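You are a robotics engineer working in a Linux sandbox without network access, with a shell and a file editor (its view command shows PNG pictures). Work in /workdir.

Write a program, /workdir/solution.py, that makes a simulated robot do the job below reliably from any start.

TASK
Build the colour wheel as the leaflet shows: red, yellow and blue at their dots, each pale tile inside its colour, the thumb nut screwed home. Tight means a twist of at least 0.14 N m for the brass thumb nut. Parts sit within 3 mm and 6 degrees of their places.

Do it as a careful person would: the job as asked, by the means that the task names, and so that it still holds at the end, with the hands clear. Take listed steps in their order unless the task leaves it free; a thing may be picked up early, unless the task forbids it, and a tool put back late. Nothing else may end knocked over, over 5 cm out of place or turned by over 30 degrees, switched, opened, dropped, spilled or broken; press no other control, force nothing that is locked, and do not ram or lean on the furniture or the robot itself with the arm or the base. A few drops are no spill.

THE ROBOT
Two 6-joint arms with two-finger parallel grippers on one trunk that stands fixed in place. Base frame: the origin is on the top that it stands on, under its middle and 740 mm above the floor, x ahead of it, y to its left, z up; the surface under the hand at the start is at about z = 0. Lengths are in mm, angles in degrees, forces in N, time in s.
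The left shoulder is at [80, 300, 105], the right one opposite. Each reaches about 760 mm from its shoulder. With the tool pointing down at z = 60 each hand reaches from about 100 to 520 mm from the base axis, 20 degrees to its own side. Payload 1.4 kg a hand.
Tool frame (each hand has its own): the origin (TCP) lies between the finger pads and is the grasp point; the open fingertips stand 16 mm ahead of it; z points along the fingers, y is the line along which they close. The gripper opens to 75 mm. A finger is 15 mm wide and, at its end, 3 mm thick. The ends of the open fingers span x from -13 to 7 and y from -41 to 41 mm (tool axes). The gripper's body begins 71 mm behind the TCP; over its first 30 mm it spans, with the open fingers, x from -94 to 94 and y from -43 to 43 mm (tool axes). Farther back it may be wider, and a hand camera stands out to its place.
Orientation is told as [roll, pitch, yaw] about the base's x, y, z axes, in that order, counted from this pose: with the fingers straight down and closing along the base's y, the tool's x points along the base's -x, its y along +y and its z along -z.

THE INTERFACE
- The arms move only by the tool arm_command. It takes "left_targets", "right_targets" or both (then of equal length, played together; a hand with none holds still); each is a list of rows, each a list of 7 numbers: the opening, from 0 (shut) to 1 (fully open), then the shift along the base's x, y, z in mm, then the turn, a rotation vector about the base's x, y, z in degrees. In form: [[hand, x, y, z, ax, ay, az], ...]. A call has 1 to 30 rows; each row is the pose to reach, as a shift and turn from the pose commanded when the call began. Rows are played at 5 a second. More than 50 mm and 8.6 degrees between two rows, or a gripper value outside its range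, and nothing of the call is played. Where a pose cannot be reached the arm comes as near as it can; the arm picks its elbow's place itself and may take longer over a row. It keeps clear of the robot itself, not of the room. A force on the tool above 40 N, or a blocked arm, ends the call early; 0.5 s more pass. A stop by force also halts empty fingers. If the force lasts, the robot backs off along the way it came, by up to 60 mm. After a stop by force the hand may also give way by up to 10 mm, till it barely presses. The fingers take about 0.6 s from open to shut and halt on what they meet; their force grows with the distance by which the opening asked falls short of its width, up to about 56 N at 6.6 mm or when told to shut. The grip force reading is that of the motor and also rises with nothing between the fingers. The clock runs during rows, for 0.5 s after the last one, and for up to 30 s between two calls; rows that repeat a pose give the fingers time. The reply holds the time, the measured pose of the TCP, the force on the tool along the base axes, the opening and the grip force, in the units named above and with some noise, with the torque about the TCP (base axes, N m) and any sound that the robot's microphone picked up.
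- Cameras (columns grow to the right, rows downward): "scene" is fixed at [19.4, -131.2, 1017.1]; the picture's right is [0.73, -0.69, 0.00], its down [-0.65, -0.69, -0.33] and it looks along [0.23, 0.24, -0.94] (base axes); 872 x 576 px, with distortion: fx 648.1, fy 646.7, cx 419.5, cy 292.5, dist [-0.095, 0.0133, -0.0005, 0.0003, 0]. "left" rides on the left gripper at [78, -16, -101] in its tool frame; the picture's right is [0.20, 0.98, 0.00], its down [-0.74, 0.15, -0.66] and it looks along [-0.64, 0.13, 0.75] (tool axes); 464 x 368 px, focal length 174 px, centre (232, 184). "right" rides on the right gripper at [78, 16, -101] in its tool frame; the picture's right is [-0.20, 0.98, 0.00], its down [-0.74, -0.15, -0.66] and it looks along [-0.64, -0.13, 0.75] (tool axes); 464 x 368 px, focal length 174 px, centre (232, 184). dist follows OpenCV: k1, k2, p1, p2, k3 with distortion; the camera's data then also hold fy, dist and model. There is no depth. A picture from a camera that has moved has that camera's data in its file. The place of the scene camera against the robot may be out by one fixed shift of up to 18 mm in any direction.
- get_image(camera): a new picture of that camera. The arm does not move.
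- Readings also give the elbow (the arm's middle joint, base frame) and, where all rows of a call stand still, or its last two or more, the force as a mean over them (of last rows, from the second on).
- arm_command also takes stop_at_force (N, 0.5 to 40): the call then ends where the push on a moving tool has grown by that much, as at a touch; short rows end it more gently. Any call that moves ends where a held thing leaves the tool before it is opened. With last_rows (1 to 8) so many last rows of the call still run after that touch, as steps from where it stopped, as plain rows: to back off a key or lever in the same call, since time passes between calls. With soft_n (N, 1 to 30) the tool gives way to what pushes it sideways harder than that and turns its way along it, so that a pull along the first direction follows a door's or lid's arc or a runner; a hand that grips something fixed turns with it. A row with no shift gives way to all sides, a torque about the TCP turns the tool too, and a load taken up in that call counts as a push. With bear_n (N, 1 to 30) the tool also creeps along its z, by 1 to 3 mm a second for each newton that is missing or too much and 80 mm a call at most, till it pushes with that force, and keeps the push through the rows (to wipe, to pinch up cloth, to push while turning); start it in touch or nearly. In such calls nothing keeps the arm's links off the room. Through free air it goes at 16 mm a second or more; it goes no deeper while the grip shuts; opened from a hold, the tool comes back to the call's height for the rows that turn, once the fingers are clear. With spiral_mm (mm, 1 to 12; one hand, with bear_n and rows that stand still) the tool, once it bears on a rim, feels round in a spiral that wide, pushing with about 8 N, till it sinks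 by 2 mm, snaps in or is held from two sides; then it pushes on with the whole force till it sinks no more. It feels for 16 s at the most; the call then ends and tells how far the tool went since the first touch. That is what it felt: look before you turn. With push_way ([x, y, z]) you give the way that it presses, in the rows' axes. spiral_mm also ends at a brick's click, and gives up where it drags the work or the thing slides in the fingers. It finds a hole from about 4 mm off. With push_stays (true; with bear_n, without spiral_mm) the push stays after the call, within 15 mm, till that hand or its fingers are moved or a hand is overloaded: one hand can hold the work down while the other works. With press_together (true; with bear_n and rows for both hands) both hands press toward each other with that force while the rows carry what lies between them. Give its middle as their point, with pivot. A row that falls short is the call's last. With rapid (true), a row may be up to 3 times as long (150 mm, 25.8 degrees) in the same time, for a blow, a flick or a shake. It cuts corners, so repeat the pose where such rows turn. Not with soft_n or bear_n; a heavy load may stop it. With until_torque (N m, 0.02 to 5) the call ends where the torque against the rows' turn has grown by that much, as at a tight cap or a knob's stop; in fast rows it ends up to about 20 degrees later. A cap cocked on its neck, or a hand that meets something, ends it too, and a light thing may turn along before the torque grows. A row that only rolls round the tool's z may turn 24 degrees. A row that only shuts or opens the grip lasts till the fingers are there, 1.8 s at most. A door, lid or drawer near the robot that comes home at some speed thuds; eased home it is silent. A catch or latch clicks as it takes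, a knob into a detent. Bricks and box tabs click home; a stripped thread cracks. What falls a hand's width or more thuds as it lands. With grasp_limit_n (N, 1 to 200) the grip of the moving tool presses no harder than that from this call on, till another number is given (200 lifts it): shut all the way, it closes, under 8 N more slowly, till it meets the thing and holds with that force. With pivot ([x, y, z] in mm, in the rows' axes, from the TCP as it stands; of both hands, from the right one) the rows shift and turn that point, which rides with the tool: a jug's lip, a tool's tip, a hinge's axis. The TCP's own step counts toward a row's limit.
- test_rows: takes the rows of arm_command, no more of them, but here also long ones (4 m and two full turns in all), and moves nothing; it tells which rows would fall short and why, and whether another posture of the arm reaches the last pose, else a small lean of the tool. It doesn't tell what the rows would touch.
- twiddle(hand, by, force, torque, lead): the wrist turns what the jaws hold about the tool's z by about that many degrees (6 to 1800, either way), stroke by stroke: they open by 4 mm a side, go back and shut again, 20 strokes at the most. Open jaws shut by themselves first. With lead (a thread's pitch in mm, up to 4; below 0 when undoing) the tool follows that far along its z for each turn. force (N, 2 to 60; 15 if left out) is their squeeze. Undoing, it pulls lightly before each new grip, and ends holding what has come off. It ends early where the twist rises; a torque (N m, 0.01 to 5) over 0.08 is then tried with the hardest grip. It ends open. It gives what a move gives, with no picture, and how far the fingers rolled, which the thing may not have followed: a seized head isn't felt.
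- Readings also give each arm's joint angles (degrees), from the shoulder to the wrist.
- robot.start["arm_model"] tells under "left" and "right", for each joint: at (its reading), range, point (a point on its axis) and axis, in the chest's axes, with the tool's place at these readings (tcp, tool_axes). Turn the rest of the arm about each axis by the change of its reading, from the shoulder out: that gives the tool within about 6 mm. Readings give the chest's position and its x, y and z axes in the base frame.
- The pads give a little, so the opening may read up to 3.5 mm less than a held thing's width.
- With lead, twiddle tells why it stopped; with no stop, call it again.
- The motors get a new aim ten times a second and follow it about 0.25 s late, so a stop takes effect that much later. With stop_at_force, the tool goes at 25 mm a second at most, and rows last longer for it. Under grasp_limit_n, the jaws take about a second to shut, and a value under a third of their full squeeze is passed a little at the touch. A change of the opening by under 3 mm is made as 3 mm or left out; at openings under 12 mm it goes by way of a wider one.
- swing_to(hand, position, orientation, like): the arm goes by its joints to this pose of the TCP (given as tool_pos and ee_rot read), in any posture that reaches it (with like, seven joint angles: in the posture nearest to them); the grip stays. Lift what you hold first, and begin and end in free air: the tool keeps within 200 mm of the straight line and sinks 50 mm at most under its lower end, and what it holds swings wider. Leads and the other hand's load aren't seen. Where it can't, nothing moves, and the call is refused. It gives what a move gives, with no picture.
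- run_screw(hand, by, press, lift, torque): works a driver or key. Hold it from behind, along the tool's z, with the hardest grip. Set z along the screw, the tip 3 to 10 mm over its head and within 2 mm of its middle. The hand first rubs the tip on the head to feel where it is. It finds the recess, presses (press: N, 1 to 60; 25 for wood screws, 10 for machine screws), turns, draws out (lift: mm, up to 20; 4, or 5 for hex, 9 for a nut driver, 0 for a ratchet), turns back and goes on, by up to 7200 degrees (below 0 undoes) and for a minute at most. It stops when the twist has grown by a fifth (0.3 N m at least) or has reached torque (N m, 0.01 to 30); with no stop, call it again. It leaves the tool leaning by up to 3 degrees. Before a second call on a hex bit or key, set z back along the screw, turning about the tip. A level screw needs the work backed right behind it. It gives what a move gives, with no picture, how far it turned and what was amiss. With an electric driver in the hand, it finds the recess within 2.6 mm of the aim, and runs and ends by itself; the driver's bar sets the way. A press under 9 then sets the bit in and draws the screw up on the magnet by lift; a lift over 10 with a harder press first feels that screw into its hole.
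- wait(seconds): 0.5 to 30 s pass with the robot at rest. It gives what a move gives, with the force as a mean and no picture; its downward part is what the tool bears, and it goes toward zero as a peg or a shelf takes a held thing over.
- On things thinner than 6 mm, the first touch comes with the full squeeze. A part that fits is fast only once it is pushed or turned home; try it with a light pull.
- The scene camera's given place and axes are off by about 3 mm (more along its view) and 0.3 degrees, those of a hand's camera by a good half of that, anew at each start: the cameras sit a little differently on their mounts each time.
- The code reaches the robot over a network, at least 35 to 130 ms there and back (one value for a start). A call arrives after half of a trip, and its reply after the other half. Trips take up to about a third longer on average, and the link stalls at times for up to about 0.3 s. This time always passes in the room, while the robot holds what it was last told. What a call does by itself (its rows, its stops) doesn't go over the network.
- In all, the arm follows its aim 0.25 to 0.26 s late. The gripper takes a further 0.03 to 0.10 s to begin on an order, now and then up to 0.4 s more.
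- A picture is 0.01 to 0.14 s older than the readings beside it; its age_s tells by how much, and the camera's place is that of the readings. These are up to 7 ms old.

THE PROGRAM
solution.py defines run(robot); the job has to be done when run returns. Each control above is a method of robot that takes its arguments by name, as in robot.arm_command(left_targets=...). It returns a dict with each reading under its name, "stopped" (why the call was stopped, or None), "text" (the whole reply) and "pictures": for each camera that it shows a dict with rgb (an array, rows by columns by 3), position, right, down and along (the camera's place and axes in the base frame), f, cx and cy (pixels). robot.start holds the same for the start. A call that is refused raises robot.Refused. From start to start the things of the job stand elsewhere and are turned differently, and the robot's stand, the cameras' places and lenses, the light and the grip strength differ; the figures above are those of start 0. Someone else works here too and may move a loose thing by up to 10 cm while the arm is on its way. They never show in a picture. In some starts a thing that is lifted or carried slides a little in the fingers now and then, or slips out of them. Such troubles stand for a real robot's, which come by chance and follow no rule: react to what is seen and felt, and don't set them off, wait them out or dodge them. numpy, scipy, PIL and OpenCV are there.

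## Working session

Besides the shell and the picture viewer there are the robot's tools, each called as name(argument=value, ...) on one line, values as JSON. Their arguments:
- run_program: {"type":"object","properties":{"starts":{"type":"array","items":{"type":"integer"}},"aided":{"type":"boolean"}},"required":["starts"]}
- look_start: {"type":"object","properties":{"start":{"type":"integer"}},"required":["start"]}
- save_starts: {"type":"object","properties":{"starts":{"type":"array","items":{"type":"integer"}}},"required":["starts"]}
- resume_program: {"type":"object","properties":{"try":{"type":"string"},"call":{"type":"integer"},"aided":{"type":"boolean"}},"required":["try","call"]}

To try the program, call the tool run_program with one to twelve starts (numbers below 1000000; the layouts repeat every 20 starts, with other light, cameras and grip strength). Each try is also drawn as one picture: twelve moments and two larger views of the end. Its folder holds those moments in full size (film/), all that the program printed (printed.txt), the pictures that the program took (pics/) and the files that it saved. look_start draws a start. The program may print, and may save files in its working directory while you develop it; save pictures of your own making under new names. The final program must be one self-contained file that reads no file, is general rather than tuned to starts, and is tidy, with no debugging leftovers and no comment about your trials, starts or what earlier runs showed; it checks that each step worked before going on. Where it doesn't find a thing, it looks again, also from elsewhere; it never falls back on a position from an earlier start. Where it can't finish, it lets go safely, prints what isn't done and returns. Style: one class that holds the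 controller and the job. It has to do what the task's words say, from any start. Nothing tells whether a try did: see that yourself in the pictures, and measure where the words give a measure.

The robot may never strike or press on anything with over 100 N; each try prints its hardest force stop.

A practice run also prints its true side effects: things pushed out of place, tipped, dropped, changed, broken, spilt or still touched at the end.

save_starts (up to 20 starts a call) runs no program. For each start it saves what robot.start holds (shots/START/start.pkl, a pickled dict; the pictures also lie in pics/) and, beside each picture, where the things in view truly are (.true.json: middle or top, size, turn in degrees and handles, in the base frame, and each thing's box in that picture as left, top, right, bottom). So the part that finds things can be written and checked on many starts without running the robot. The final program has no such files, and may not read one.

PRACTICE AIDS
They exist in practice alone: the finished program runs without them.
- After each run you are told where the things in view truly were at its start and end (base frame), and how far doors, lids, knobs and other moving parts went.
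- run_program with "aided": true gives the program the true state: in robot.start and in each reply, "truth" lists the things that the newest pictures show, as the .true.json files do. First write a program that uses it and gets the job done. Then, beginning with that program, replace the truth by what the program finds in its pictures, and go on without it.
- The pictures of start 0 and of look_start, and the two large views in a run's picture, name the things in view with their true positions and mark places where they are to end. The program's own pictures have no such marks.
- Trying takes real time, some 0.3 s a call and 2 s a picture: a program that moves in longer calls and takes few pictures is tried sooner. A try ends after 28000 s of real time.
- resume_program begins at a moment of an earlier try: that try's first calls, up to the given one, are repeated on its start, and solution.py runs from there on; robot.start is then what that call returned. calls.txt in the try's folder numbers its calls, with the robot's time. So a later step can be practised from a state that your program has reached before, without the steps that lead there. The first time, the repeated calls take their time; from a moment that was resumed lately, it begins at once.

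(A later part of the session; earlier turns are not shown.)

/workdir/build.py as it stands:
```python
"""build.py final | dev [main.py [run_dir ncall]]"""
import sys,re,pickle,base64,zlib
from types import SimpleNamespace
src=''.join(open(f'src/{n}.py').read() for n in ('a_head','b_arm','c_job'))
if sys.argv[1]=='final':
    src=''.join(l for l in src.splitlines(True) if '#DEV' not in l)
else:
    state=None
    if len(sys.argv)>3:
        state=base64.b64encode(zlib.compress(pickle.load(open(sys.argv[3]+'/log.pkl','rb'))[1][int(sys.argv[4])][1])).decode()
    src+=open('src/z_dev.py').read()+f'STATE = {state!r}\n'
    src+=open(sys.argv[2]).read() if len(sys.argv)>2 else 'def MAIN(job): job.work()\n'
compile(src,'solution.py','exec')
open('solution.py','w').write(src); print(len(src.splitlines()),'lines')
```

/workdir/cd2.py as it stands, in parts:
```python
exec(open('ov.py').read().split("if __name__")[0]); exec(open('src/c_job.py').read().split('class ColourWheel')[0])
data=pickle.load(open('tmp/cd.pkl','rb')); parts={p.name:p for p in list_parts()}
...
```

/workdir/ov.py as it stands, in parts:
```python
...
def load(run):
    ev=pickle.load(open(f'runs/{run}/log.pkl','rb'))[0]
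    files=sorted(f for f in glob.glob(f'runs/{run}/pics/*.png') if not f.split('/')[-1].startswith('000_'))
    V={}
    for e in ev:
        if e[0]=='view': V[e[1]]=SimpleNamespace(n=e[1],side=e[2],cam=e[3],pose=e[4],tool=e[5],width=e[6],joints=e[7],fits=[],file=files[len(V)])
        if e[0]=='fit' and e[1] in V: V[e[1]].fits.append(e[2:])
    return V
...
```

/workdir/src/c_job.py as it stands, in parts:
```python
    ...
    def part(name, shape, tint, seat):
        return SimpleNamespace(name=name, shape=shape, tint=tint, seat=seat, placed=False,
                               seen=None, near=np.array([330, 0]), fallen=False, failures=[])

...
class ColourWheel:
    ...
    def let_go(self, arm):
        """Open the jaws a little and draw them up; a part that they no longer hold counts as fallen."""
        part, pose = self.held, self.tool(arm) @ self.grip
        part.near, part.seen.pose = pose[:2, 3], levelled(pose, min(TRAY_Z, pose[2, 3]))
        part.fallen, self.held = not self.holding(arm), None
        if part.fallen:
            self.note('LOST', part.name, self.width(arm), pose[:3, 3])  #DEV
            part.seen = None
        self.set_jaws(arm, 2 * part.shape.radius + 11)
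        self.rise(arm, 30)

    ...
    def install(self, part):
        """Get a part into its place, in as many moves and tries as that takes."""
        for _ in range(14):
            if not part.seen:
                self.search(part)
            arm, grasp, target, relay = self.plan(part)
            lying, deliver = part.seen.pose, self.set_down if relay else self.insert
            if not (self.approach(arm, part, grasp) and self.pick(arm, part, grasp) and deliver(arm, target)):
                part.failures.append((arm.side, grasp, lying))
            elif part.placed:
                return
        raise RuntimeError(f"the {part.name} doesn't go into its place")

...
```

View /workdir/tmp/104.png

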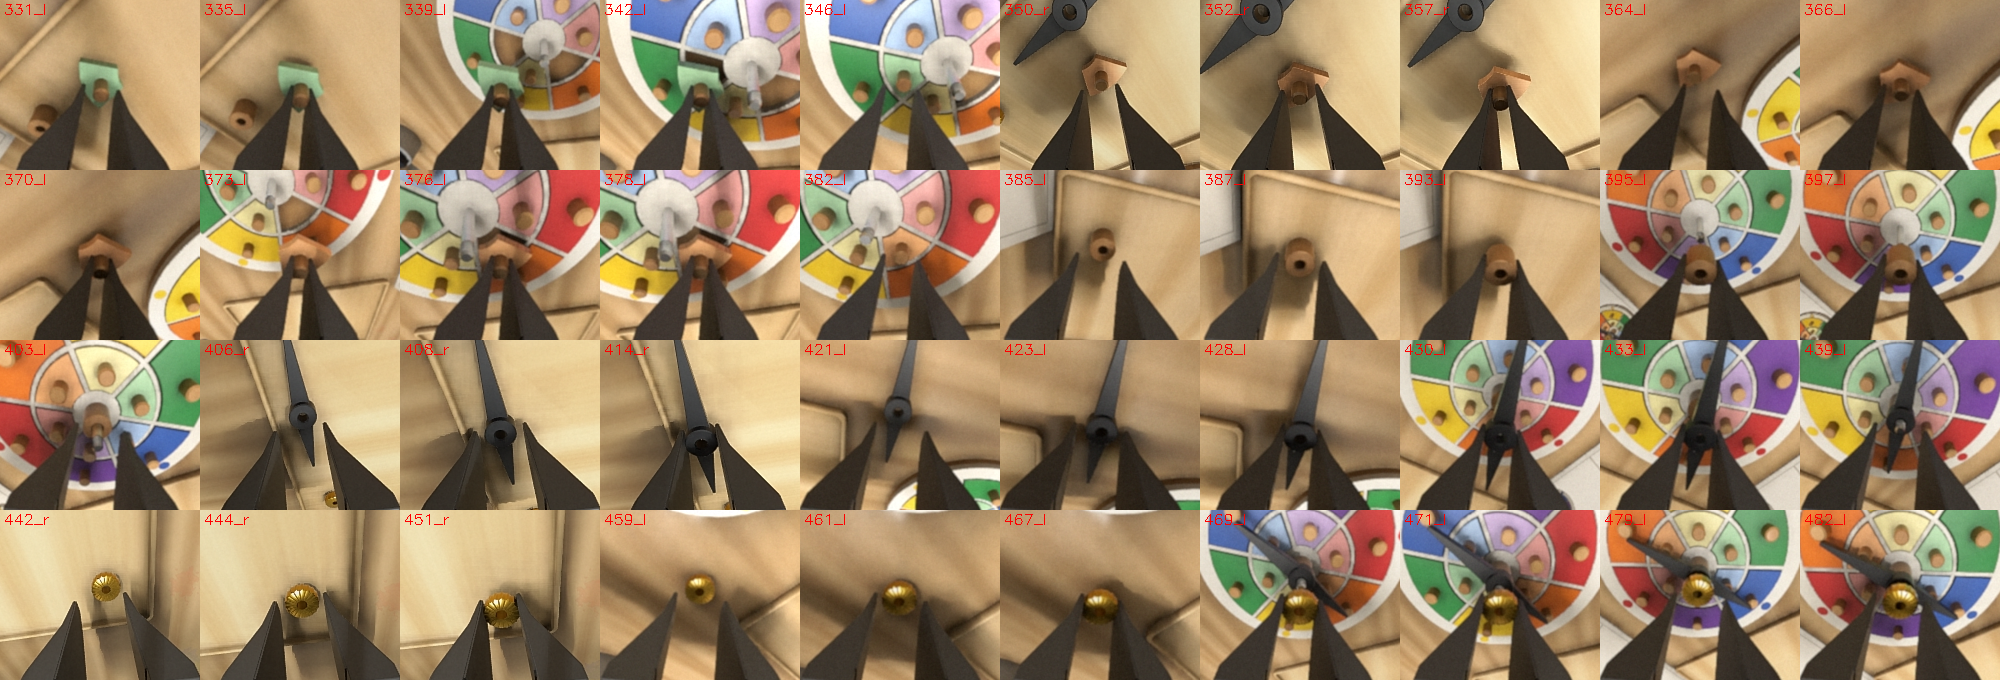

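View /workdir/tmp/112.png

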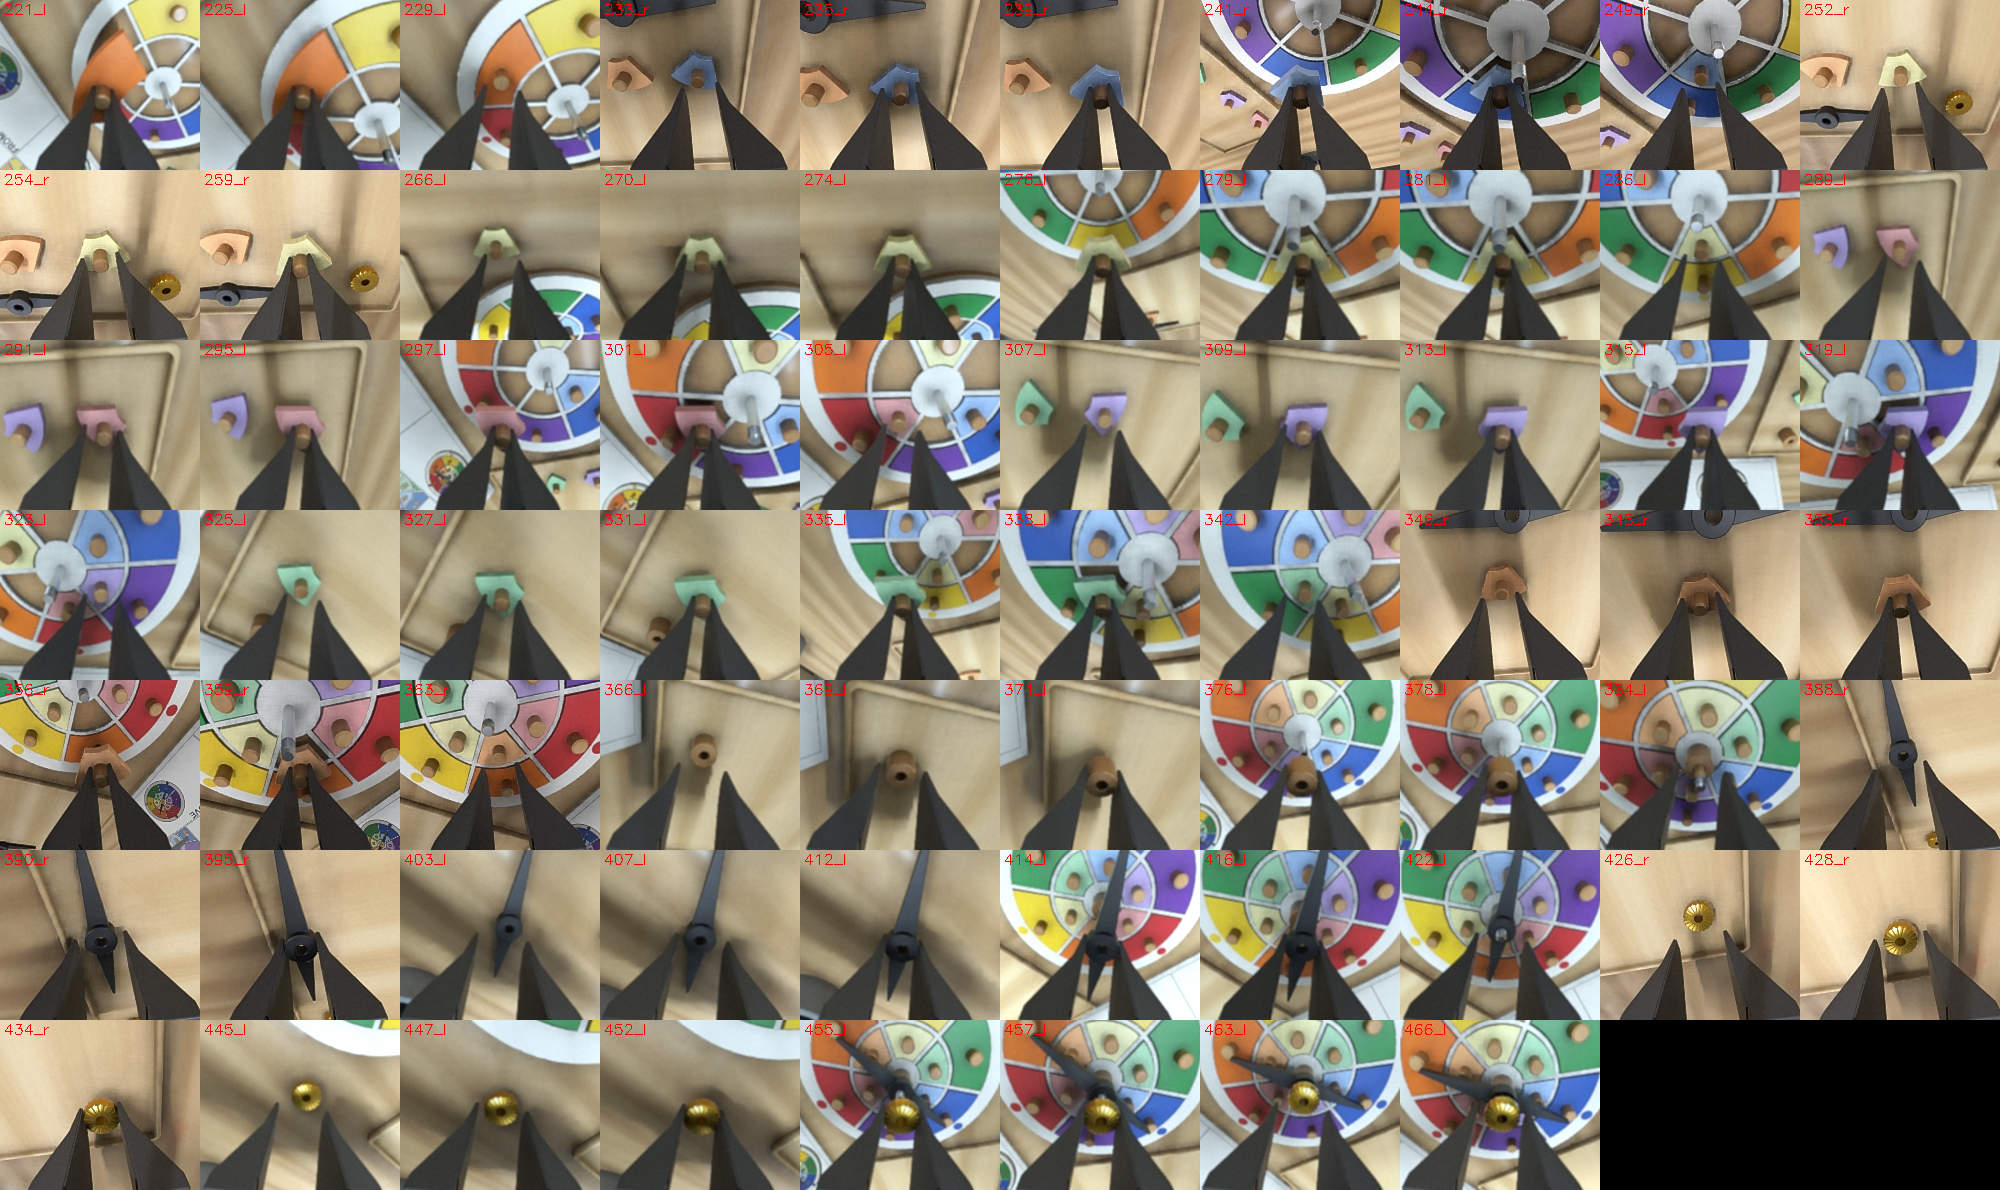

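```bash
cd /workdir && python3 - <<'EOF'
p='src/c_job.py'; s=open(p).read()
def sub(a,b):
    global s
    assert s.count(a)==1,(s.count(a),a)
    s=s.replace(a,b)
sub('''pose[:3, 3])  #DEV
            part.seen = None
        self.set_jaws''','''pose[:3, 3])  #DEV
            print(f"The {part.name} isn't in the fingers.")
            part.seen = None
        self.set_jaws''')
sub('''                part.failures.append((arm.side, grasp, lying))
''','''                print(f"The {part.name} needs another try.")
                part.failures.append((arm.side, grasp, lying))
''')
open(p,'w').write(s)
EOF
python3 build.py final; awk 'length>120{print FNR": "length}' solution.py; python3 tmp/unused.py | grep -v nodoc
```

```text
1348 lines
unused def __init__
unused arg tool self
unused arg vertical self
unused arg viewpoint self
unused arg fit_errors self
unused arg refit self
```

run_program(starts=[1007,2017,3001,4002,5003,6005,7006,8008,9009,10015,11004,12000], aided=false)

```text
start 1007: the program ran to its end; ended at 1196 s after 530 calls; force stops 0; side effects: none; picture: runs/018_start1007/film.png
truly, at the start (base frame, mm): colour wheel board middle [331.0, -102.0, 34.0], turned -97.0 degrees; large red tile middle [353.0, -332.0, 18.0], turned -84.0 degrees; large orange tile middle [446.0, 226.0, 18.0], turned -104.0 degrees; large yellow tile middle [266.0, 234.0, 18.0], turned 78.0 degrees; large green tile middle [255.0, -328.0, 18.0], turned -98.0 degrees; large blue tile middle [354.0, 214.0, 18.0], turned -129.0 degrees; large purple tile middle [454.0, -337.0, 18.0], turned 94.0 degrees; small pale red tile middle [254.0, 114.0, 18.0], turned -62.0 degrees; small pale orange tile middle [320.0, -426.0, 18.0], turned 3.0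 degrees; small pale yellow tile middle [390.0, -426.0, 18.0], turned -172.0 degrees; small pale green tile middle [387.0, 112.0, 18.0], turned -112.0 degrees; small pale blue tile middle [250.0, -423.0, 18.0], turned -22.0 degrees; small pale purple tile middle [321.0, 110.0, 18.0], turned 68.0 degrees; wooden spacer middle [455.0, 105.0, 16.0], turned -92.0 degrees; black pointer middle [303.0, -482.0, 11.0], turned -92.0 degrees; brass thumb nut middle [450.0, -467.0, 11.0], turned 88.0 degrees
truly, at the end (base frame, mm): colour wheel board middle [332.0, -100.0, 34.0], turned -98.0 degrees; large red tile middle [406.0, -111.0, 25.0], turned -98.0 degrees; large orange tile middle [360.0, -170.0, 25.0], turned -157.0 degrees; large yellow tile middle [287.0, -159.0, 25.0], turned 143.0 degrees; large green tile middle [259.0, -91.0, 25.0], turned 82.0 degrees; large blue tile middle [304.0, -32.0, 25.0], turned 23.0 degrees; large purple tile middle [378.0, -42.0, 25.0], turned -38.0 degrees; small pale red tile middle [369.0, -106.0, 25.0], turned -98.0 degrees; small pale orange tile middle [346.0, -135.0, 25.0], turned -158.0 degrees; small pale yellow tile middle [310.0, -130.0, 25.0], turned 142.0 degrees; small pale green tile middle [296.0, -96.0, 25.0], turned 83.0 degrees; small pale blue tile middle [318.0, -66.0, 25.0], turned 22.0 degrees; small pale purple tile middle [355.0, -71.0, 25.0], turned -37.0 degrees; wooden spacer middle [332.0, -100.0, 31.0], turned -7.0 degrees; black pointer middle [332.0, -101.0, 50.0], turned -158.0 degrees; brass thumb nut middle [332.0, -100.0, 65.0], turned 141.0 degrees
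The colour wheel is built and its nut is tight.

start 2017: the program ran to its end; ended at 1003 s after 456 calls; force stops 0; side effects: none; picture: runs/018_start2017/film.png
truly, at the start (base frame, mm): colour wheel board middle [250.0, 53.0, 34.0], turned -89.0 degrees; large red tile middle [293.0, -176.0, 18.0], turned -87.0 degrees; large orange tile middle [383.0, 366.0, 18.0], turned -101.0 degrees; large yellow tile middle [203.0, 364.0, 18.0], turned 81.0 degrees; large green tile middle [196.0, -166.0, 18.0], turned -101.0 degrees; large blue tile middle [289.0, 361.0, 18.0], turned -75.0 degrees; large purple tile middle [393.0, -186.0, 18.0], turned 91.0 degrees; small pale red tile middle [198.0, 243.0, 18.0], turned -59.0 degrees; small pale orange tile middle [255.0, -267.0, 18.0], turned 0.0 degrees; small pale yellow tile middle [325.0, -272.0, 18.0], turned -175.0 degrees; small pale green tile middle [330.0, 249.0, 18.0], turned -109.0 degrees; small pale blue tile middle [185.0, -261.0, 18.0], turned -25.0 degrees; small pale purple tile middle [265.0, 243.0, 18.0], turned 71.0 degrees; wooden spacer middle [399.0, 245.0, 16.0], turned -89.0 degrees; black pointer middle [235.0, -323.0, 11.0], turned -95.0 degrees; brass thumb nut middle [383.0, -316.0, 11.0], turned 85.0 degrees
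truly, at the end (base frame, mm): colour wheel board middle [250.0, 52.0, 34.0], turned -89.0 degrees; large red tile middle [324.0, 53.0, 25.0], turned -89.0 degrees; large orange tile middle [288.0, -11.0, 25.0], turned -149.0 degrees; large yellow tile middle [214.0, -13.0, 25.0], turned 151.0 degrees; large green tile middle [175.0, 50.0, 25.0], turned 91.0 degrees; large blue tile middle [212.0, 116.0, 25.0], turned 31.0 degrees; large purple tile middle [286.0, 117.0, 25.0], turned -29.0 degrees; small pale red tile middle [287.0, 53.0, 25.0], turned -90.0 degrees; small pale orange tile middle [269.0, 20.0, 25.0], turned -149.0 degrees; small pale yellow tile middle [232.0, 20.0, 25.0], turned 151.0 degrees; small pale green tile middle [213.0, 52.0, 25.0], turned 91.0 degrees; small pale blue tile middle [231.0, 84.0, 25.0], turned 31.0 degrees; small pale purple tile middle [268.0, 85.0, 25.0], turned -30.0 degrees; wooden spacer middle [249.0, 52.0, 31.0], turned -148.0 degrees; black pointer middle [249.0, 52.0, 50.0], turned 30.0 degrees; brass thumb nut middle [250.0, 52.0, 65.0], turned 176.0 degrees
The pointer needs another try.
The colour wheel is built and its nut is tight.

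start 3001: the program ran to its end; ended at 1104 s after 521 calls; force stops 1, the hardest at 40 N; side effects: none; picture: runs/018_start3001/film.png
truly, at the start (base frame, mm): colour wheel board middle [339.0, -5.0, 34.0], turned -91.0 degrees; large red tile middle [333.0, -225.0, 18.0], turned -77.0 degrees; large orange tile middle [442.0, 314.0, 18.0], turned -111.0 degrees; large yellow tile middle [264.0, 343.0, 18.0], turned 71.0 degrees; large green tile middle [235.0, -233.0, 18.0], turned -91.0 degrees; large blue tile middle [349.0, 325.0, 18.0], turned -85.0 degrees; large purple tile middle [433.0, -216.0, 18.0], turned 101.0 degrees; small pale red tile middle [238.0, 226.0, 18.0], turned -69.0 degrees; small pale orange tile middle [312.0, -321.0, 18.0], turned 10.0 degrees; small pale yellow tile middle [382.0, -313.0, 18.0], turned -165.0 degrees; small pale green tile middle [370.0, 208.0, 18.0], turned -119.0 degrees; small pale blue tile middle [242.0, -328.0, 18.0], turned -15.0 degrees; small pale purple tile middle [305.0, 214.0, 18.0], turned 61.0 degrees; wooden spacer middle [437.0, 192.0, 16.0], turned -99.0 degrees; black pointer middle [303.0, -380.0, 11.0], turned -85.0 degrees; brass thumb nut middle [447.0, -346.0, 11.0], turned 95.0 degrees
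truly, at the end (base frame, mm): colour wheel board middle [249.0, 7.0, 34.0], turned -91.0 degrees; large red tile middle [324.0, 5.0, 25.0], turned -91.0 degrees; large orange tile middle [285.0, -58.0, 25.0], turned -151.0 degrees; large yellow tile middle [211.0, -57.0, 25.0], turned 149.0 degrees; large green tile middle [175.0, 8.0, 25.0], turned 89.0 degrees; large blue tile middle [214.0, 72.0, 25.0], turned 29.0 degrees; large purple tile middle [288.0, 71.0, 25.0], turned -32.0 degrees; small pale red tile middle [286.0, 7.0, 25.0], turned -92.0 degrees; small pale orange tile middle [267.0, -25.0, 25.0], turned -151.0 degrees; small pale yellow tile middle [230.0, -24.0, 25.0], turned 148.0 degrees; small pale green tile middle [213.0, 8.0, 25.0], turned 89.0 degrees; small pale blue tile middle [232.0, 40.0, 25.0], turned 29.0 degrees; small pale purple tile middle [269.0, 39.0, 25.0], turned -32.0 degrees; wooden spacer middle [250.0, 8.0, 31.0], turned -130.0 degrees; black pointer middle [249.0, 7.0, 50.0], turned 29.0 degrees; brass thumb nut middle [249.0, 7.0, 65.0], turned -176.0 degrees
The colour wheel is built and its nut is tight.

start 4002: the program ran to its end; ended at 1097 s after 484 calls; force stops 0; side effects: none; picture: runs/018_start4002/film.png
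truly, at the start (base frame, mm): colour wheel board middle [253.0, 106.0, 34.0], turned -94.0 degrees; large red tile middle [292.0, -143.0, 18.0], turned -75.0 degrees; large orange tile middle [381.0, 427.0, 18.0], turned -102.0 degrees; large yellow tile middle [201.0, 426.0, 18.0], turned 80.0 degrees; large green tile middle [195.0, -154.0, 18.0], turned -89.0 degrees; large blue tile middle [287.0, 422.0, 18.0], turned -76.0 degrees; large purple tile middle [393.0, -132.0, 18.0], turned 103.0 degrees; small pale red tile middle [194.0, 306.0, 18.0], turned -60.0 degrees; small pale orange tile middle [275.0, -241.0, 18.0], turned 12.0 degrees; small pale yellow tile middle [344.0, -230.0, 18.0], turned -163.0 degrees; small pale green tile middle [327.0, 310.0, 18.0], turned -110.0 degrees; small pale blue tile middle [205.0, -249.0, 18.0], turned -13.0 degrees; small pale purple tile middle [262.0, 305.0, 18.0], turned 70.0 degrees; wooden spacer middle [396.0, 306.0, 16.0], turned -90.0 degrees; black pointer middle [267.0, -299.0, 11.0], turned -83.0 degrees; brass thumb nut middle [410.0, -261.0, 11.0], turned 97.0 degrees
truly, at the end (base frame, mm): colour wheel board middle [253.0, 106.0, 34.0], turned -94.0 degrees; large red tile middle [327.0, 100.0, 25.0], turned -94.0 degrees; large orange tile middle [286.0, 39.0, 25.0], turned -154.0 degrees; large yellow tile middle [211.0, 44.0, 25.0], turned 146.0 degrees; large green tile middle [179.0, 112.0, 25.0], turned 86.0 degrees; large blue tile middle [220.0, 173.0, 25.0], turned 26.0 degrees; large purple tile middle [295.0, 168.0, 25.0], turned -34.0 degrees; small pale red tile middle [290.0, 104.0, 25.0], turned -94.0 degrees; small pale orange tile middle [269.0, 73.0, 25.0], turned -155.0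 degrees; small pale yellow tile middle [233.0, 75.0, 25.0], turned 146.0 degrees; small pale green tile middle [216.0, 108.0, 25.0], turned 86.0 degrees; small pale blue tile middle [237.0, 140.0, 25.0], turned 26.0 degrees; small pale purple tile middle [274.0, 136.0, 25.0], turned -34.0 degrees; wooden spacer middle [253.0, 106.0, 31.0], turned 57.0 degrees; black pointer middle [253.0, 106.0, 50.0], turned 26.0 degrees; brass thumb nut middle [253.0, 106.0, 65.0], turned 124.0 degrees
The colour wheel is built and its nut is tight.

start 5003: the program ran to its end; ended at 1281 s after 580 calls; force stops 0; side effects: none; picture: runs/018_start5003/film.png
truly, at the start (base frame, mm): colour wheel board middle [335.0, -5.0, 34.0], turned -88.0 degrees; large red tile middle [329.0, -221.0, 18.0], turned -78.0 degrees; large orange tile middle [444.0, 326.0, 18.0], turned -103.0 degrees; large yellow tile middle [263.0, 330.0, 18.0], turned 79.0 degrees; large green tile middle [231.0, -226.0, 18.0], turned -92.0 degrees; large blue tile middle [350.0, 324.0, 18.0], turned -77.0 degrees; large purple tile middle [429.0, -215.0, 18.0], turned 100.0 degrees; small pale red tile middle [254.0, 210.0, 18.0], turned -61.0 degrees; small pale orange tile middle [305.0, -317.0, 18.0], turned 9.0 degrees; small pale yellow tile middle [375.0, -311.0, 18.0], turned -166.0 degrees; small pale green tile middle [387.0, 211.0, 18.0], turned -111.0 degrees; small pale blue tile middle [235.0, -322.0, 18.0], turned -16.0 degrees; small pale purple tile middle [322.0, 207.0, 18.0], turned 69.0 degrees; wooden spacer middle [456.0, 205.0, 16.0], turned -91.0 degrees; black pointer middle [294.0, -375.0, 11.0], turned -86.0 degrees; brass thumb nut middle [439.0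, -345.0, 11.0], turned 94.0 degrees
truly, at the end (base frame, mm): colour wheel board middle [335.0, -5.0, 34.0], turned -88.0 degrees; large red tile middle [410.0, -3.0, 25.0], turned -88.0 degrees; large orange tile middle [375.0, -68.0, 25.0], turned -148.0 degrees; large yellow tile middle [301.0, -71.0, 25.0], turned 152.0 degrees; large green tile middle [261.0, -8.0, 25.0], turned 92.0 degrees; large blue tile middle [296.0, 57.0, 25.0], turned 32.0 degrees; large purple tile middle [370.0, 60.0, 25.0], turned -28.0 degrees; small pale red tile middle [372.0, -4.0, 25.0], turned -88.0 degrees; small pale orange tile middle [356.0, -36.0, 25.0], turned -148.0 degrees; small pale yellow tile middle [318.0, -38.0, 25.0], turned 152.0 degrees; small pale green tile middle [298.0, -6.0, 25.0], turned 92.0 degrees; small pale blue tile middle [316.0, 26.0, 25.0], turned 32.0 degrees; small pale purple tile middle [352.0, 27.0, 25.0], turned -29.0 degrees; wooden spacer middle [335.0, -5.0, 31.0], turned -149.0 degrees; black pointer middle [335.0, -6.0, 50.0], turned -148.0 degrees; brass thumb nut middle [335.0, -5.0, 65.0], turned -19.0 degrees
The thumb nut needs another try.
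The colour wheel is built and its nut is tight.

start 6005: the program ran to its end; ended at 1037 s after 459 calls; force stops 0; side effects: none; picture: runs/018_start6005/film.png
truly, at the start (base frame, mm): colour wheel board middle [270.0, 17.0, 34.0], turned -91.0 degrees; large red tile middle [313.0, -234.0, 18.0], turned 78.0 degrees; large orange tile middle [404.0, 331.0, 18.0], turned -102.0 degrees; large yellow tile middle [223.0, 331.0, 18.0], turned 80.0 degrees; large green tile middle [194.0, -222.0, 18.0], turned -98.0 degrees; large blue tile middle [310.0, 327.0, 18.0], turned -76.0 degrees; large purple tile middle [392.0, -231.0, 18.0], turned 94.0 degrees; small pale red tile middle [216.0, 211.0, 18.0], turned -60.0 degrees; small pale orange tile middle [259.0, -320.0, 18.0], turned 3.0 degrees; small pale yellow tile middle [329.0, -320.0, 18.0], turned -172.0 degrees; small pale green tile middle [349.0, 214.0, 18.0], turned -110.0 degrees; small pale blue tile middle [189.0, -318.0, 18.0], turned -22.0 degrees; small pale purple tile middle [284.0, 210.0, 18.0], turned 70.0 degrees; wooden spacer middle [418.0, 210.0, 16.0], turned -90.0 degrees; black pointer middle [242.0, -376.0, 11.0], turned -92.0 degrees; brass thumb nut middle [390.0, -361.0, 11.0], turned 88.0 degrees
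truly, at the end (base frame, mm): colour wheel board middle [270.0, 17.0, 34.0], turned -90.0 degrees; large red tile middle [344.0, 16.0, 25.0], turned -90.0 degrees; large orange tile middle [306.0, -48.0, 25.0], turned -150.0 degrees; large yellow tile middle [232.0, -48.0, 25.0], turned 150.0 degrees; large green tile middle [195.0, 17.0, 25.0], turned 89.0 degrees; large blue tile middle [233.0, 81.0, 25.0], turned 30.0 degrees; large purple tile middle [307.0, 81.0, 25.0], turned -31.0 degrees; small pale red tile middle [307.0, 17.0, 25.0], turned -91.0 degrees; small pale orange tile middle [288.0, -15.0, 25.0], turned -151.0 degrees; small pale yellow tile middle [251.0, -15.0, 25.0], turned 149.0 degrees; small pale green tile middle [232.0, 17.0, 25.0], turned 90.0 degrees; small pale blue tile middle [251.0, 49.0, 25.0], turned 29.0 degrees; small pale purple tile middle [288.0, 48.0, 25.0], turned -31.0 degrees; wooden spacer middle [270.0, 17.0, 31.0], turned -120.0 degrees; black pointer middle [269.0, 17.0, 50.0], turned 29.0 degrees; brass thumb nut middle [270.0, 17.0, 65.0], turned -32.0 degrees
The colour wheel is built and its nut is tight.

start 7006: the program ran to its end; ended at 1092 s after 483 calls; force stops 0; side effects: none; picture: runs/018_start7006/film.png
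truly, at the start (base frame, mm): colour wheel board middle [268.0, 48.0, 34.0], turned -97.0 degrees; large red tile middle [293.0, -188.0, 18.0], turned -81.0 degrees; large orange tile middle [404.0, 381.0, 18.0], turned -102.0 degrees; large yellow tile middle [223.0, 381.0, 18.0], turned 80.0 degrees; large green tile middle [195.0, -189.0, 18.0], turned -95.0 degrees; large blue tile middle [310.0, 377.0, 18.0], turned -76.0 degrees; large purple tile middle [394.0, -186.0, 18.0], turned 97.0 degrees; small pale red tile middle [216.0, 261.0, 18.0], turned -60.0 degrees; small pale orange tile middle [266.0, -283.0, 18.0], turned 6.0 degrees; small pale yellow tile middle [336.0, -279.0, 18.0], turned -169.0 degrees; small pale green tile middle [349.0, 264.0, 18.0], turned -110.0 degrees; small pale blue tile middle [196.0, -285.0, 18.0], turned -19.0 degrees; small pale purple tile middle [284.0, 260.0, 18.0], turned 70.0 degrees; wooden spacer middle [418.0, 260.0, 16.0], turned -90.0 degrees; black pointer middle [252.0, -340.0, 11.0], turned -89.0 degrees; brass thumb nut middle [399.0, -317.0, 11.0], turned 91.0 degrees
truly, at the end (base frame, mm): colour wheel board middle [268.0, 48.0, 34.0], turned -97.0 degrees; large red tile middle [342.0, 38.0, 25.0], turned -97.0 degrees; large orange tile middle [297.0, -21.0, 25.0], turned -157.0 degrees; large yellow tile middle [223.0, -12.0, 25.0], turned 143.0 degrees; large green tile middle [194.0, 57.0, 25.0], turned 83.0 degrees; large blue tile middle [239.0, 116.0, 25.0], turned 23.0 degrees; large purple tile middle [313.0, 107.0, 25.0], turned -37.0 degrees; small pale red tile middle [305.0, 44.0, 25.0], turned -97.0 degrees; small pale orange tile middle [283.0, 14.0, 25.0], turned -156.0 degrees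; small pale yellow tile middle [245.0, 18.0, 25.0], turned 143.0 degrees; small pale green tile middle [231.0, 52.0, 25.0], turned 83.0 degrees; small pale blue tile middle [254.0, 82.0, 25.0], turned 23.0 degrees; small pale purple tile middle [290.0, 77.0, 25.0], turned -38.0 degrees; wooden spacer middle [268.0, 48.0, 31.0], turned -128.0 degrees; black pointer middle [268.0, 48.0, 50.0], turned 23.0 degrees; brass thumb nut middle [268.0, 48.0, 65.0], turned 174.0 degrees
The colour wheel is built and its nut is tight.

start 8008: the program ran to its end; ended at 1144 s after 499 calls; force stops 0; side effects: none; picture: runs/018_start8008/film.png
truly, at the start (base frame, mm): colour wheel board middle [323.0, 88.0, 34.0], turned -90.0 degrees; large red tile middle [365.0, -120.0, 18.0], turned -82.0 degrees; large orange tile middle [444.0, 401.0, 18.0], turned -105.0 degrees; large yellow tile middle [264.0, 412.0, 18.0], turned 77.0 degrees; large blue tile middle [350.0, 403.0, 18.0], turned -79.0 degrees; large purple tile middle [465.0, -122.0, 18.0], turned 96.0 degrees; small pale red tile middle [251.0, 292.0, 18.0], turned -63.0 degrees; small pale orange tile middle [335.0, -215.0, 18.0], turned 5.0 degrees; small pale yellow tile middle [405.0, -213.0, 18.0], turned -170.0 degrees; small pale green tile middle [383.0, 288.0, 18.0], turned -113.0 degrees; small pale blue tile middle [265.0, -215.0, 18.0], turned -20.0 degrees; small pale purple tile middle [318.0, 287.0, 18.0], turned 67.0 degrees; wooden spacer middle [452.0, 280.0, 16.0], turned -93.0 degrees; black pointer middle [320.0, -272.0, 11.0], turned -90.0 degrees; brass thumb nut middle [467.0, -252.0, 11.0], turned 90.0 degrees; tile tray middle [353.0, 355.0, 7.0], turned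 -93.0 degrees
truly, at the end (base frame, mm): colour wheel board middle [324.0, 87.0, 34.0], turned -90.0 degrees; large red tile middle [398.0, 87.0, 25.0], turned -90.0 degrees; large orange tile middle [361.0, 23.0, 25.0], turned -150.0 degrees; large yellow tile middle [286.0, 23.0, 25.0], turned 150.0 degrees; large green tile middle [249.0, 87.0, 25.0], turned 90.0 degrees; large blue tile middle [287.0, 152.0, 25.0], turned 30.0 degrees; large purple tile middle [361.0, 152.0, 25.0], turned -30.0 degrees; small pale red tile middle [361.0, 88.0, 25.0], turned -90.0 degrees; small pale orange tile middle [342.0, 55.0, 25.0], turned -150.0 degrees; small pale yellow tile middle [305.0, 55.0, 25.0], turned 150.0 degrees; small pale green tile middle [286.0, 88.0, 25.0], turned 90.0 degrees; small pale blue tile middle [305.0, 119.0, 25.0], turned 30.0 degrees; small pale purple tile middle [343.0, 119.0, 25.0], turned -31.0 degrees; wooden spacer middle [323.0, 87.0, 31.0], turned 56.0 degrees; black pointer middle [323.0, 87.0, 50.0], turned -150.0 degrees; brass thumb nut middle [324.0, 87.0, 65.0], turned -59.0 degrees
The large red tile needs another try.
The colour wheel is built and its nut is tight.

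start 9009: the program ran to its end; ended at 1113 s after 510 calls; force stops 0; side effects: none; picture: runs/018_start9009/film.png
truly, at the start (base frame, mm): colour wheel board middle [358.0, -6.0, 34.0], turned -88.0 degrees; large red tile middle [348.0, -247.0, 18.0], turned -175.0 degrees; large orange tile middle [437.0, 319.0, 18.0], turned -103.0 degrees; large yellow tile middle [257.0, 322.0, 18.0], turned 79.0 degrees; large green tile middle [245.0, -213.0, 18.0], turned -101.0 degrees; large blue tile middle [343.0, 316.0, 18.0], turned -77.0 degrees; large purple tile middle [443.0, -232.0, 18.0], turned 91.0 degrees; small pale red tile middle [248.0, 202.0, 18.0], turned -61.0 degrees; small pale orange tile middle [305.0, -314.0, 18.0], turned 0.0 degrees; small pale yellow tile middle [375.0, -318.0, 18.0], turned -175.0 degrees; small pale green tile middle [381.0, 203.0, 18.0], turned -111.0 degrees; small pale blue tile middle [235.0, -308.0, 18.0], turned -25.0 degrees; small pale purple tile middle [316.0, 199.0, 18.0], turned 69.0 degrees; wooden spacer middle [450.0, 198.0, 16.0], turned -91.0 degrees; black pointer middle [286.0, -370.0, 11.0], turned -95.0 degrees; brass thumb nut middle [434.0, -362.0, 11.0], turned 85.0 degrees
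truly, at the end (base frame, mm): colour wheel board middle [358.0, -6.0, 34.0], turned -89.0 degrees; large red tile middle [433.0, -3.0, 25.0], turned -89.0 degrees; large orange tile middle [397.0, -69.0, 25.0], turned -148.0 degrees; large yellow tile middle [323.0, -71.0, 25.0], turned 151.0 degrees; large green tile middle [284.0, -7.0, 25.0], turned 91.0 degrees; large blue tile middle [320.0, 58.0, 25.0], turned 31.0 degrees; large purple tile middle [395.0, 60.0, 25.0], turned -29.0 degrees; small pale red tile middle [395.0, -4.0, 25.0], turned -89.0 degrees; small pale orange tile middle [378.0, -37.0, 25.0], turned -149.0 degrees; small pale yellow tile middle [340.0, -38.0, 25.0], turned 151.0 degrees; small pale green tile middle [322.0, -6.0, 25.0], turned 91.0 degrees; small pale blue tile middle [339.0, 26.0, 25.0], turned 31.0 degrees; small pale purple tile middle [376.0, 27.0, 25.0], turned -29.0 degrees; wooden spacer middle [358.0, -5.0, 31.0], turned -149.0 degrees; black pointer middle [358.0, -6.0, 50.0], turned -149.0 degrees; brass thumb nut middle [358.0, -6.0, 65.0], turned -34.0 degrees
The pale blue tile needs another try.
The colour wheel is built and its nut is tight.

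start 10015: the program ran to its end; ended at 1105 s after 484 calls; force stops 0; side effects: none; picture: runs/018_start10015/film.png
truly, at the start (base frame, mm): colour wheel board middle [374.0, 45.0, 34.0], turned 179.0 degrees; large red tile middle [349.0, -184.0, 18.0], turned -79.0 degrees; large orange tile middle [425.0, 371.0, 18.0], turned -101.0 degrees; large yellow tile middle [245.0, 370.0, 18.0], turned 81.0 degrees; large green tile middle [251.0, -189.0, 18.0], turned -93.0 degrees; large blue tile middle [331.0, 367.0, 18.0], turned -75.0 degrees; large purple tile middle [449.0, -179.0, 18.0], turned 99.0 degrees; small pale red tile middle [239.0, 250.0, 18.0], turned -59.0 degrees; small pale orange tile middle [325.0, -280.0, 18.0], turned 8.0 degrees; small pale yellow tile middle [394.0, -274.0, 18.0], turned -167.0 degrees; small pale green tile middle [372.0, 254.0, 18.0], turned -109.0 degrees; small pale blue tile middle [254.0, -284.0, 18.0], turned -17.0 degrees; small pale purple tile middle [307.0, 249.0, 18.0], turned 71.0 degrees; wooden spacer middle [441.0, 251.0, 16.0], turned -89.0 degrees; black pointer middle [313.0, -338.0, 11.0], turned -87.0 degrees; brass thumb nut middle [459.0, -309.0, 11.0], turned 93.0 degrees
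truly, at the end (base frame, mm): colour wheel board middle [375.0, 43.0, 34.0], turned 180.0 degrees; large red tile middle [375.0, -31.0, 25.0], turned 180.0 degrees; large orange tile middle [310.0, 7.0, 25.0], turned 120.0 degrees; large yellow tile middle [310.0, 81.0, 25.0], turned 60.0 degrees; large green tile middle [375.0, 118.0, 25.0], turned -1.0 degrees; large blue tile middle [440.0, 81.0, 25.0], turned -60.0 degrees; large purple tile middle [439.0, 5.0, 25.0], turned -121.0 degrees; small pale red tile middle [375.0, 7.0, 25.0], turned 179.0 degrees; small pale orange tile middle [342.0, 25.0, 25.0], turned 119.0 degrees; small pale yellow tile middle [342.0, 62.0, 25.0], turned 60.0 degrees; small pale green tile middle [375.0, 80.0, 25.0], turned -1.0 degrees; small pale blue tile middle [407.0, 61.0, 25.0], turned -61.0 degrees; small pale purple tile middle [407.0, 25.0, 25.0], turned -121.0 degrees; wooden spacer middle [375.0, 44.0, 31.0], turned 59.0 degrees; black pointer middle [375.0, 43.0, 50.0], turned -60.0 degrees; brass thumb nut middle [375.0, 43.0, 65.0], turned -56.0 degrees
The pale blue tile needs another try.
The colour wheel is built and its nut is tight.

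start 11004: the program ran to its end; ended at 1324 s after 608 calls; force stops 0; side effects: none; picture: runs/018_start11004/film.png
truly, at the start (base frame, mm): colour wheel board middle [349.0, 107.0, 34.0], turned -97.0 degrees; large red tile middle [350.0, -142.0, 18.0], turned -84.0 degrees; large orange tile middle [454.0, 431.0, 18.0], turned -102.0 degrees; large yellow tile middle [273.0, 431.0, 18.0], turned 80.0 degrees; large green tile middle [252.0, -138.0, 18.0], turned -98.0 degrees; large blue tile middle [360.0, 409.0, 18.0], turned 117.0 degrees; large purple tile middle [451.0, -147.0, 18.0], turned 94.0 degrees; small pale red tile middle [266.0, 311.0, 18.0], turned -60.0 degrees; small pale orange tile middle [317.0, -236.0, 18.0], turned 3.0 degrees; small pale yellow tile middle [387.0, -236.0, 18.0], turned -172.0 degrees; small pale green tile middle [399.0, 314.0, 18.0], turned -110.0 degrees; small pale blue tile middle [247.0, -233.0, 18.0], turned -22.0 degrees; small pale purple tile middle [334.0, 310.0, 18.0], turned 70.0 degrees; wooden spacer middle [468.0, 310.0, 16.0], turned -90.0 degrees; black pointer middle [300.0, -292.0, 11.0], turned -92.0 degrees; brass thumb nut middle [448.0, -277.0, 11.0], turned 88.0 degrees
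truly, at the end (base frame, mm): colour wheel board middle [349.0, 107.0, 34.0], turned -97.0 degrees; large red tile middle [422.0, 98.0, 25.0], turned -97.0 degrees; large orange tile middle [378.0, 38.0, 25.0], turned -157.0 degrees; large yellow tile middle [304.0, 47.0, 25.0], turned 143.0 degrees; large green tile middle [275.0, 115.0, 25.0], turned 84.0 degrees; large blue tile middle [320.0, 176.0, 25.0], turned 23.0 degrees; large purple tile middle [393.0, 167.0, 25.0], turned -37.0 degrees; small pale red tile middle [385.0, 103.0, 25.0], turned -97.0 degrees; small pale orange tile middle [364.0, 73.0, 25.0], turned -157.0 degrees; small pale yellow tile middle [326.0, 77.0, 25.0], turned 142.0 degrees; small pale green tile middle [312.0, 111.0, 25.0], turned 83.0 degrees; small pale blue tile middle [334.0, 141.0, 25.0], turned 23.0 degrees; small pale purple tile middle [371.0, 137.0, 25.0], turned -38.0 degrees; wooden spacer middle [349.0, 107.0, 31.0], turned -128.0 degrees; black pointer middle [349.0, 106.0, 50.0], turned -157.0 degrees; brass thumb nut middle [349.0, 107.0, 65.0], turned 171.0 degrees
The colour wheel is built and its nut is tight.

start 12000: the program ran to its end; ended at 1504 s after 669 calls; force stops 0; side effects: none; picture: runs/018_start12000/film.png
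truly, at the start (base frame, mm): colour wheel board middle [374.0, 117.0, 34.0], turned -89.0 degrees; large red tile middle [356.0, -140.0, 18.0], turned -86.0 degrees; large orange tile middle [454.0, 431.0, 18.0], turned -102.0 degrees; large yellow tile middle [273.0, 431.0, 18.0], turned 80.0 degrees; large green tile middle [258.0, -132.0, 18.0], turned -100.0 degrees; large blue tile middle [360.0, 427.0, 18.0], turned -76.0 degrees; large purple tile middle [456.0, -149.0, 18.0], turned 92.0 degrees; small pale red tile middle [266.0, 311.0, 18.0], turned -60.0 degrees; small pale orange tile middle [319.0, -233.0, 18.0], turned 1.0 degrees; small pale yellow tile middle [389.0, -236.0, 18.0], turned -174.0 degrees; small pale green tile middle [399.0, 314.0, 18.0], turned -110.0 degrees; small pale blue tile middle [249.0, -227.0, 18.0], turned -24.0 degrees; small pale purple tile middle [334.0, 310.0, 18.0], turned 70.0 degrees; wooden spacer middle [468.0, 310.0, 16.0], turned -90.0 degrees; black pointer middle [300.0, -288.0, 11.0], turned -94.0 degrees; brass thumb nut middle [448.0, -279.0, 11.0], turned 86.0 degrees
truly, at the end (base frame, mm): colour wheel board middle [374.0, 118.0, 34.0], turned -89.0 degrees; large red tile middle [448.0, 118.0, 25.0], turned -90.0 degrees; large orange tile middle [411.0, 54.0, 25.0], turned -149.0 degrees; large yellow tile middle [337.0, 52.0, 25.0], turned 150.0 degrees; large green tile middle [299.0, 116.0, 25.0], turned 91.0 degrees; large blue tile middle [336.0, 181.0, 25.0], turned 30.0 degrees; large purple tile middle [410.0, 183.0, 25.0], turned -29.0 degrees; small pale red tile middle [410.0, 118.0, 25.0], turned -91.0 degrees; small pale orange tile middle [393.0, 86.0, 25.0], turned -148.0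 degrees; small pale yellow tile middle [356.0, 85.0, 25.0], turned 151.0 degrees; small pale green tile middle [337.0, 117.0, 25.0], turned 90.0 degrees; small pale blue tile middle [355.0, 149.0, 25.0], turned 31.0 degrees; small pale purple tile middle [392.0, 150.0, 25.0], turned -29.0 degrees; wooden spacer middle [374.0, 117.0, 31.0], turned 30.0 degrees; black pointer middle [374.0, 117.0, 50.0], turned 30.0 degrees; brass thumb nut middle [374.0, 118.0, 65.0], turned -179.0 degrees
The pale blue tile needs another try.
The pale blue tile needs another try.
The thumb nut isn't in the fingers.
The thumb nut needs another try.
The colour wheel is built and its nut is tight.
```

```bash
cd /workdir && cp solution.py tmp/final_018.py && head -40 runs/018_start3001/calls.txt | tr '\n' ';'; grep -v "arm_command$\|get_image$" runs/018_start3001/calls.txt runs/018_start12000/calls.txt | head; python3 - <<'EOF'
import cv2,glob,json,numpy as np
f=sorted(x for x in glob.glob('/workdir/runs/018_start3001/pics/*.png') if '/000_' not in x)
ims=[]
for x in f[:20]:
    im=cv2.imread(x)[:270].copy(); j=json.load(open(x[:-4]+'.json')); cv2.putText(im,x.split('/')[-1][:5]+str(j['position']),(3,14),0,.5,(0,0,255),1); ims.append(im)
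cv2.imwrite('/workdir/tmp/a.png',np.vstack([np.hstack(ims[k:k+4]) for k in range(0,len(ims),4)]))
EOF
python3 build.py dev
```

```text
1 3.2 s arm_command;2 3.3 s get_image;3 7.8 s arm_command;4 7.9 s get_image;5 12.1 s arm_command;6 12.2 s get_image;7 15.8 s arm_command;8 15.9 s get_image;9 19.9 s arm_command;10 20.0 s get_image;11 23.4 s arm_command;12 23.6 s get_image;13 27.3 s arm_command;14 27.4 s get_image;15 31.6 s arm_command;16 31.7 s get_image;17 35.8 s arm_command;18 35.9 s get_image;19 40.0 s arm_command;20 40.1 s get_image;21 42.9 s arm_command;22 46.1 s arm_command;23 48.9 s arm_command;24 51.7 s arm_command;25 51.8 s get_image;26 53.6 s arm_command;27 57.0 s arm_command;28 57.1 s get_image;29 62.0 s arm_command;30 62.1 s get_image;31 67.0 s arm_command;32 67.1 s get_image;33 71.8 s arm_command;34 71.9 s get_image;35 76.6 s arm_command;36 79.8 s arm_command;37 79.9 s get_image;38 83.1 s arm_command;39 83.2 s get_image;40 89.2 s arm_command;1490 lines
```

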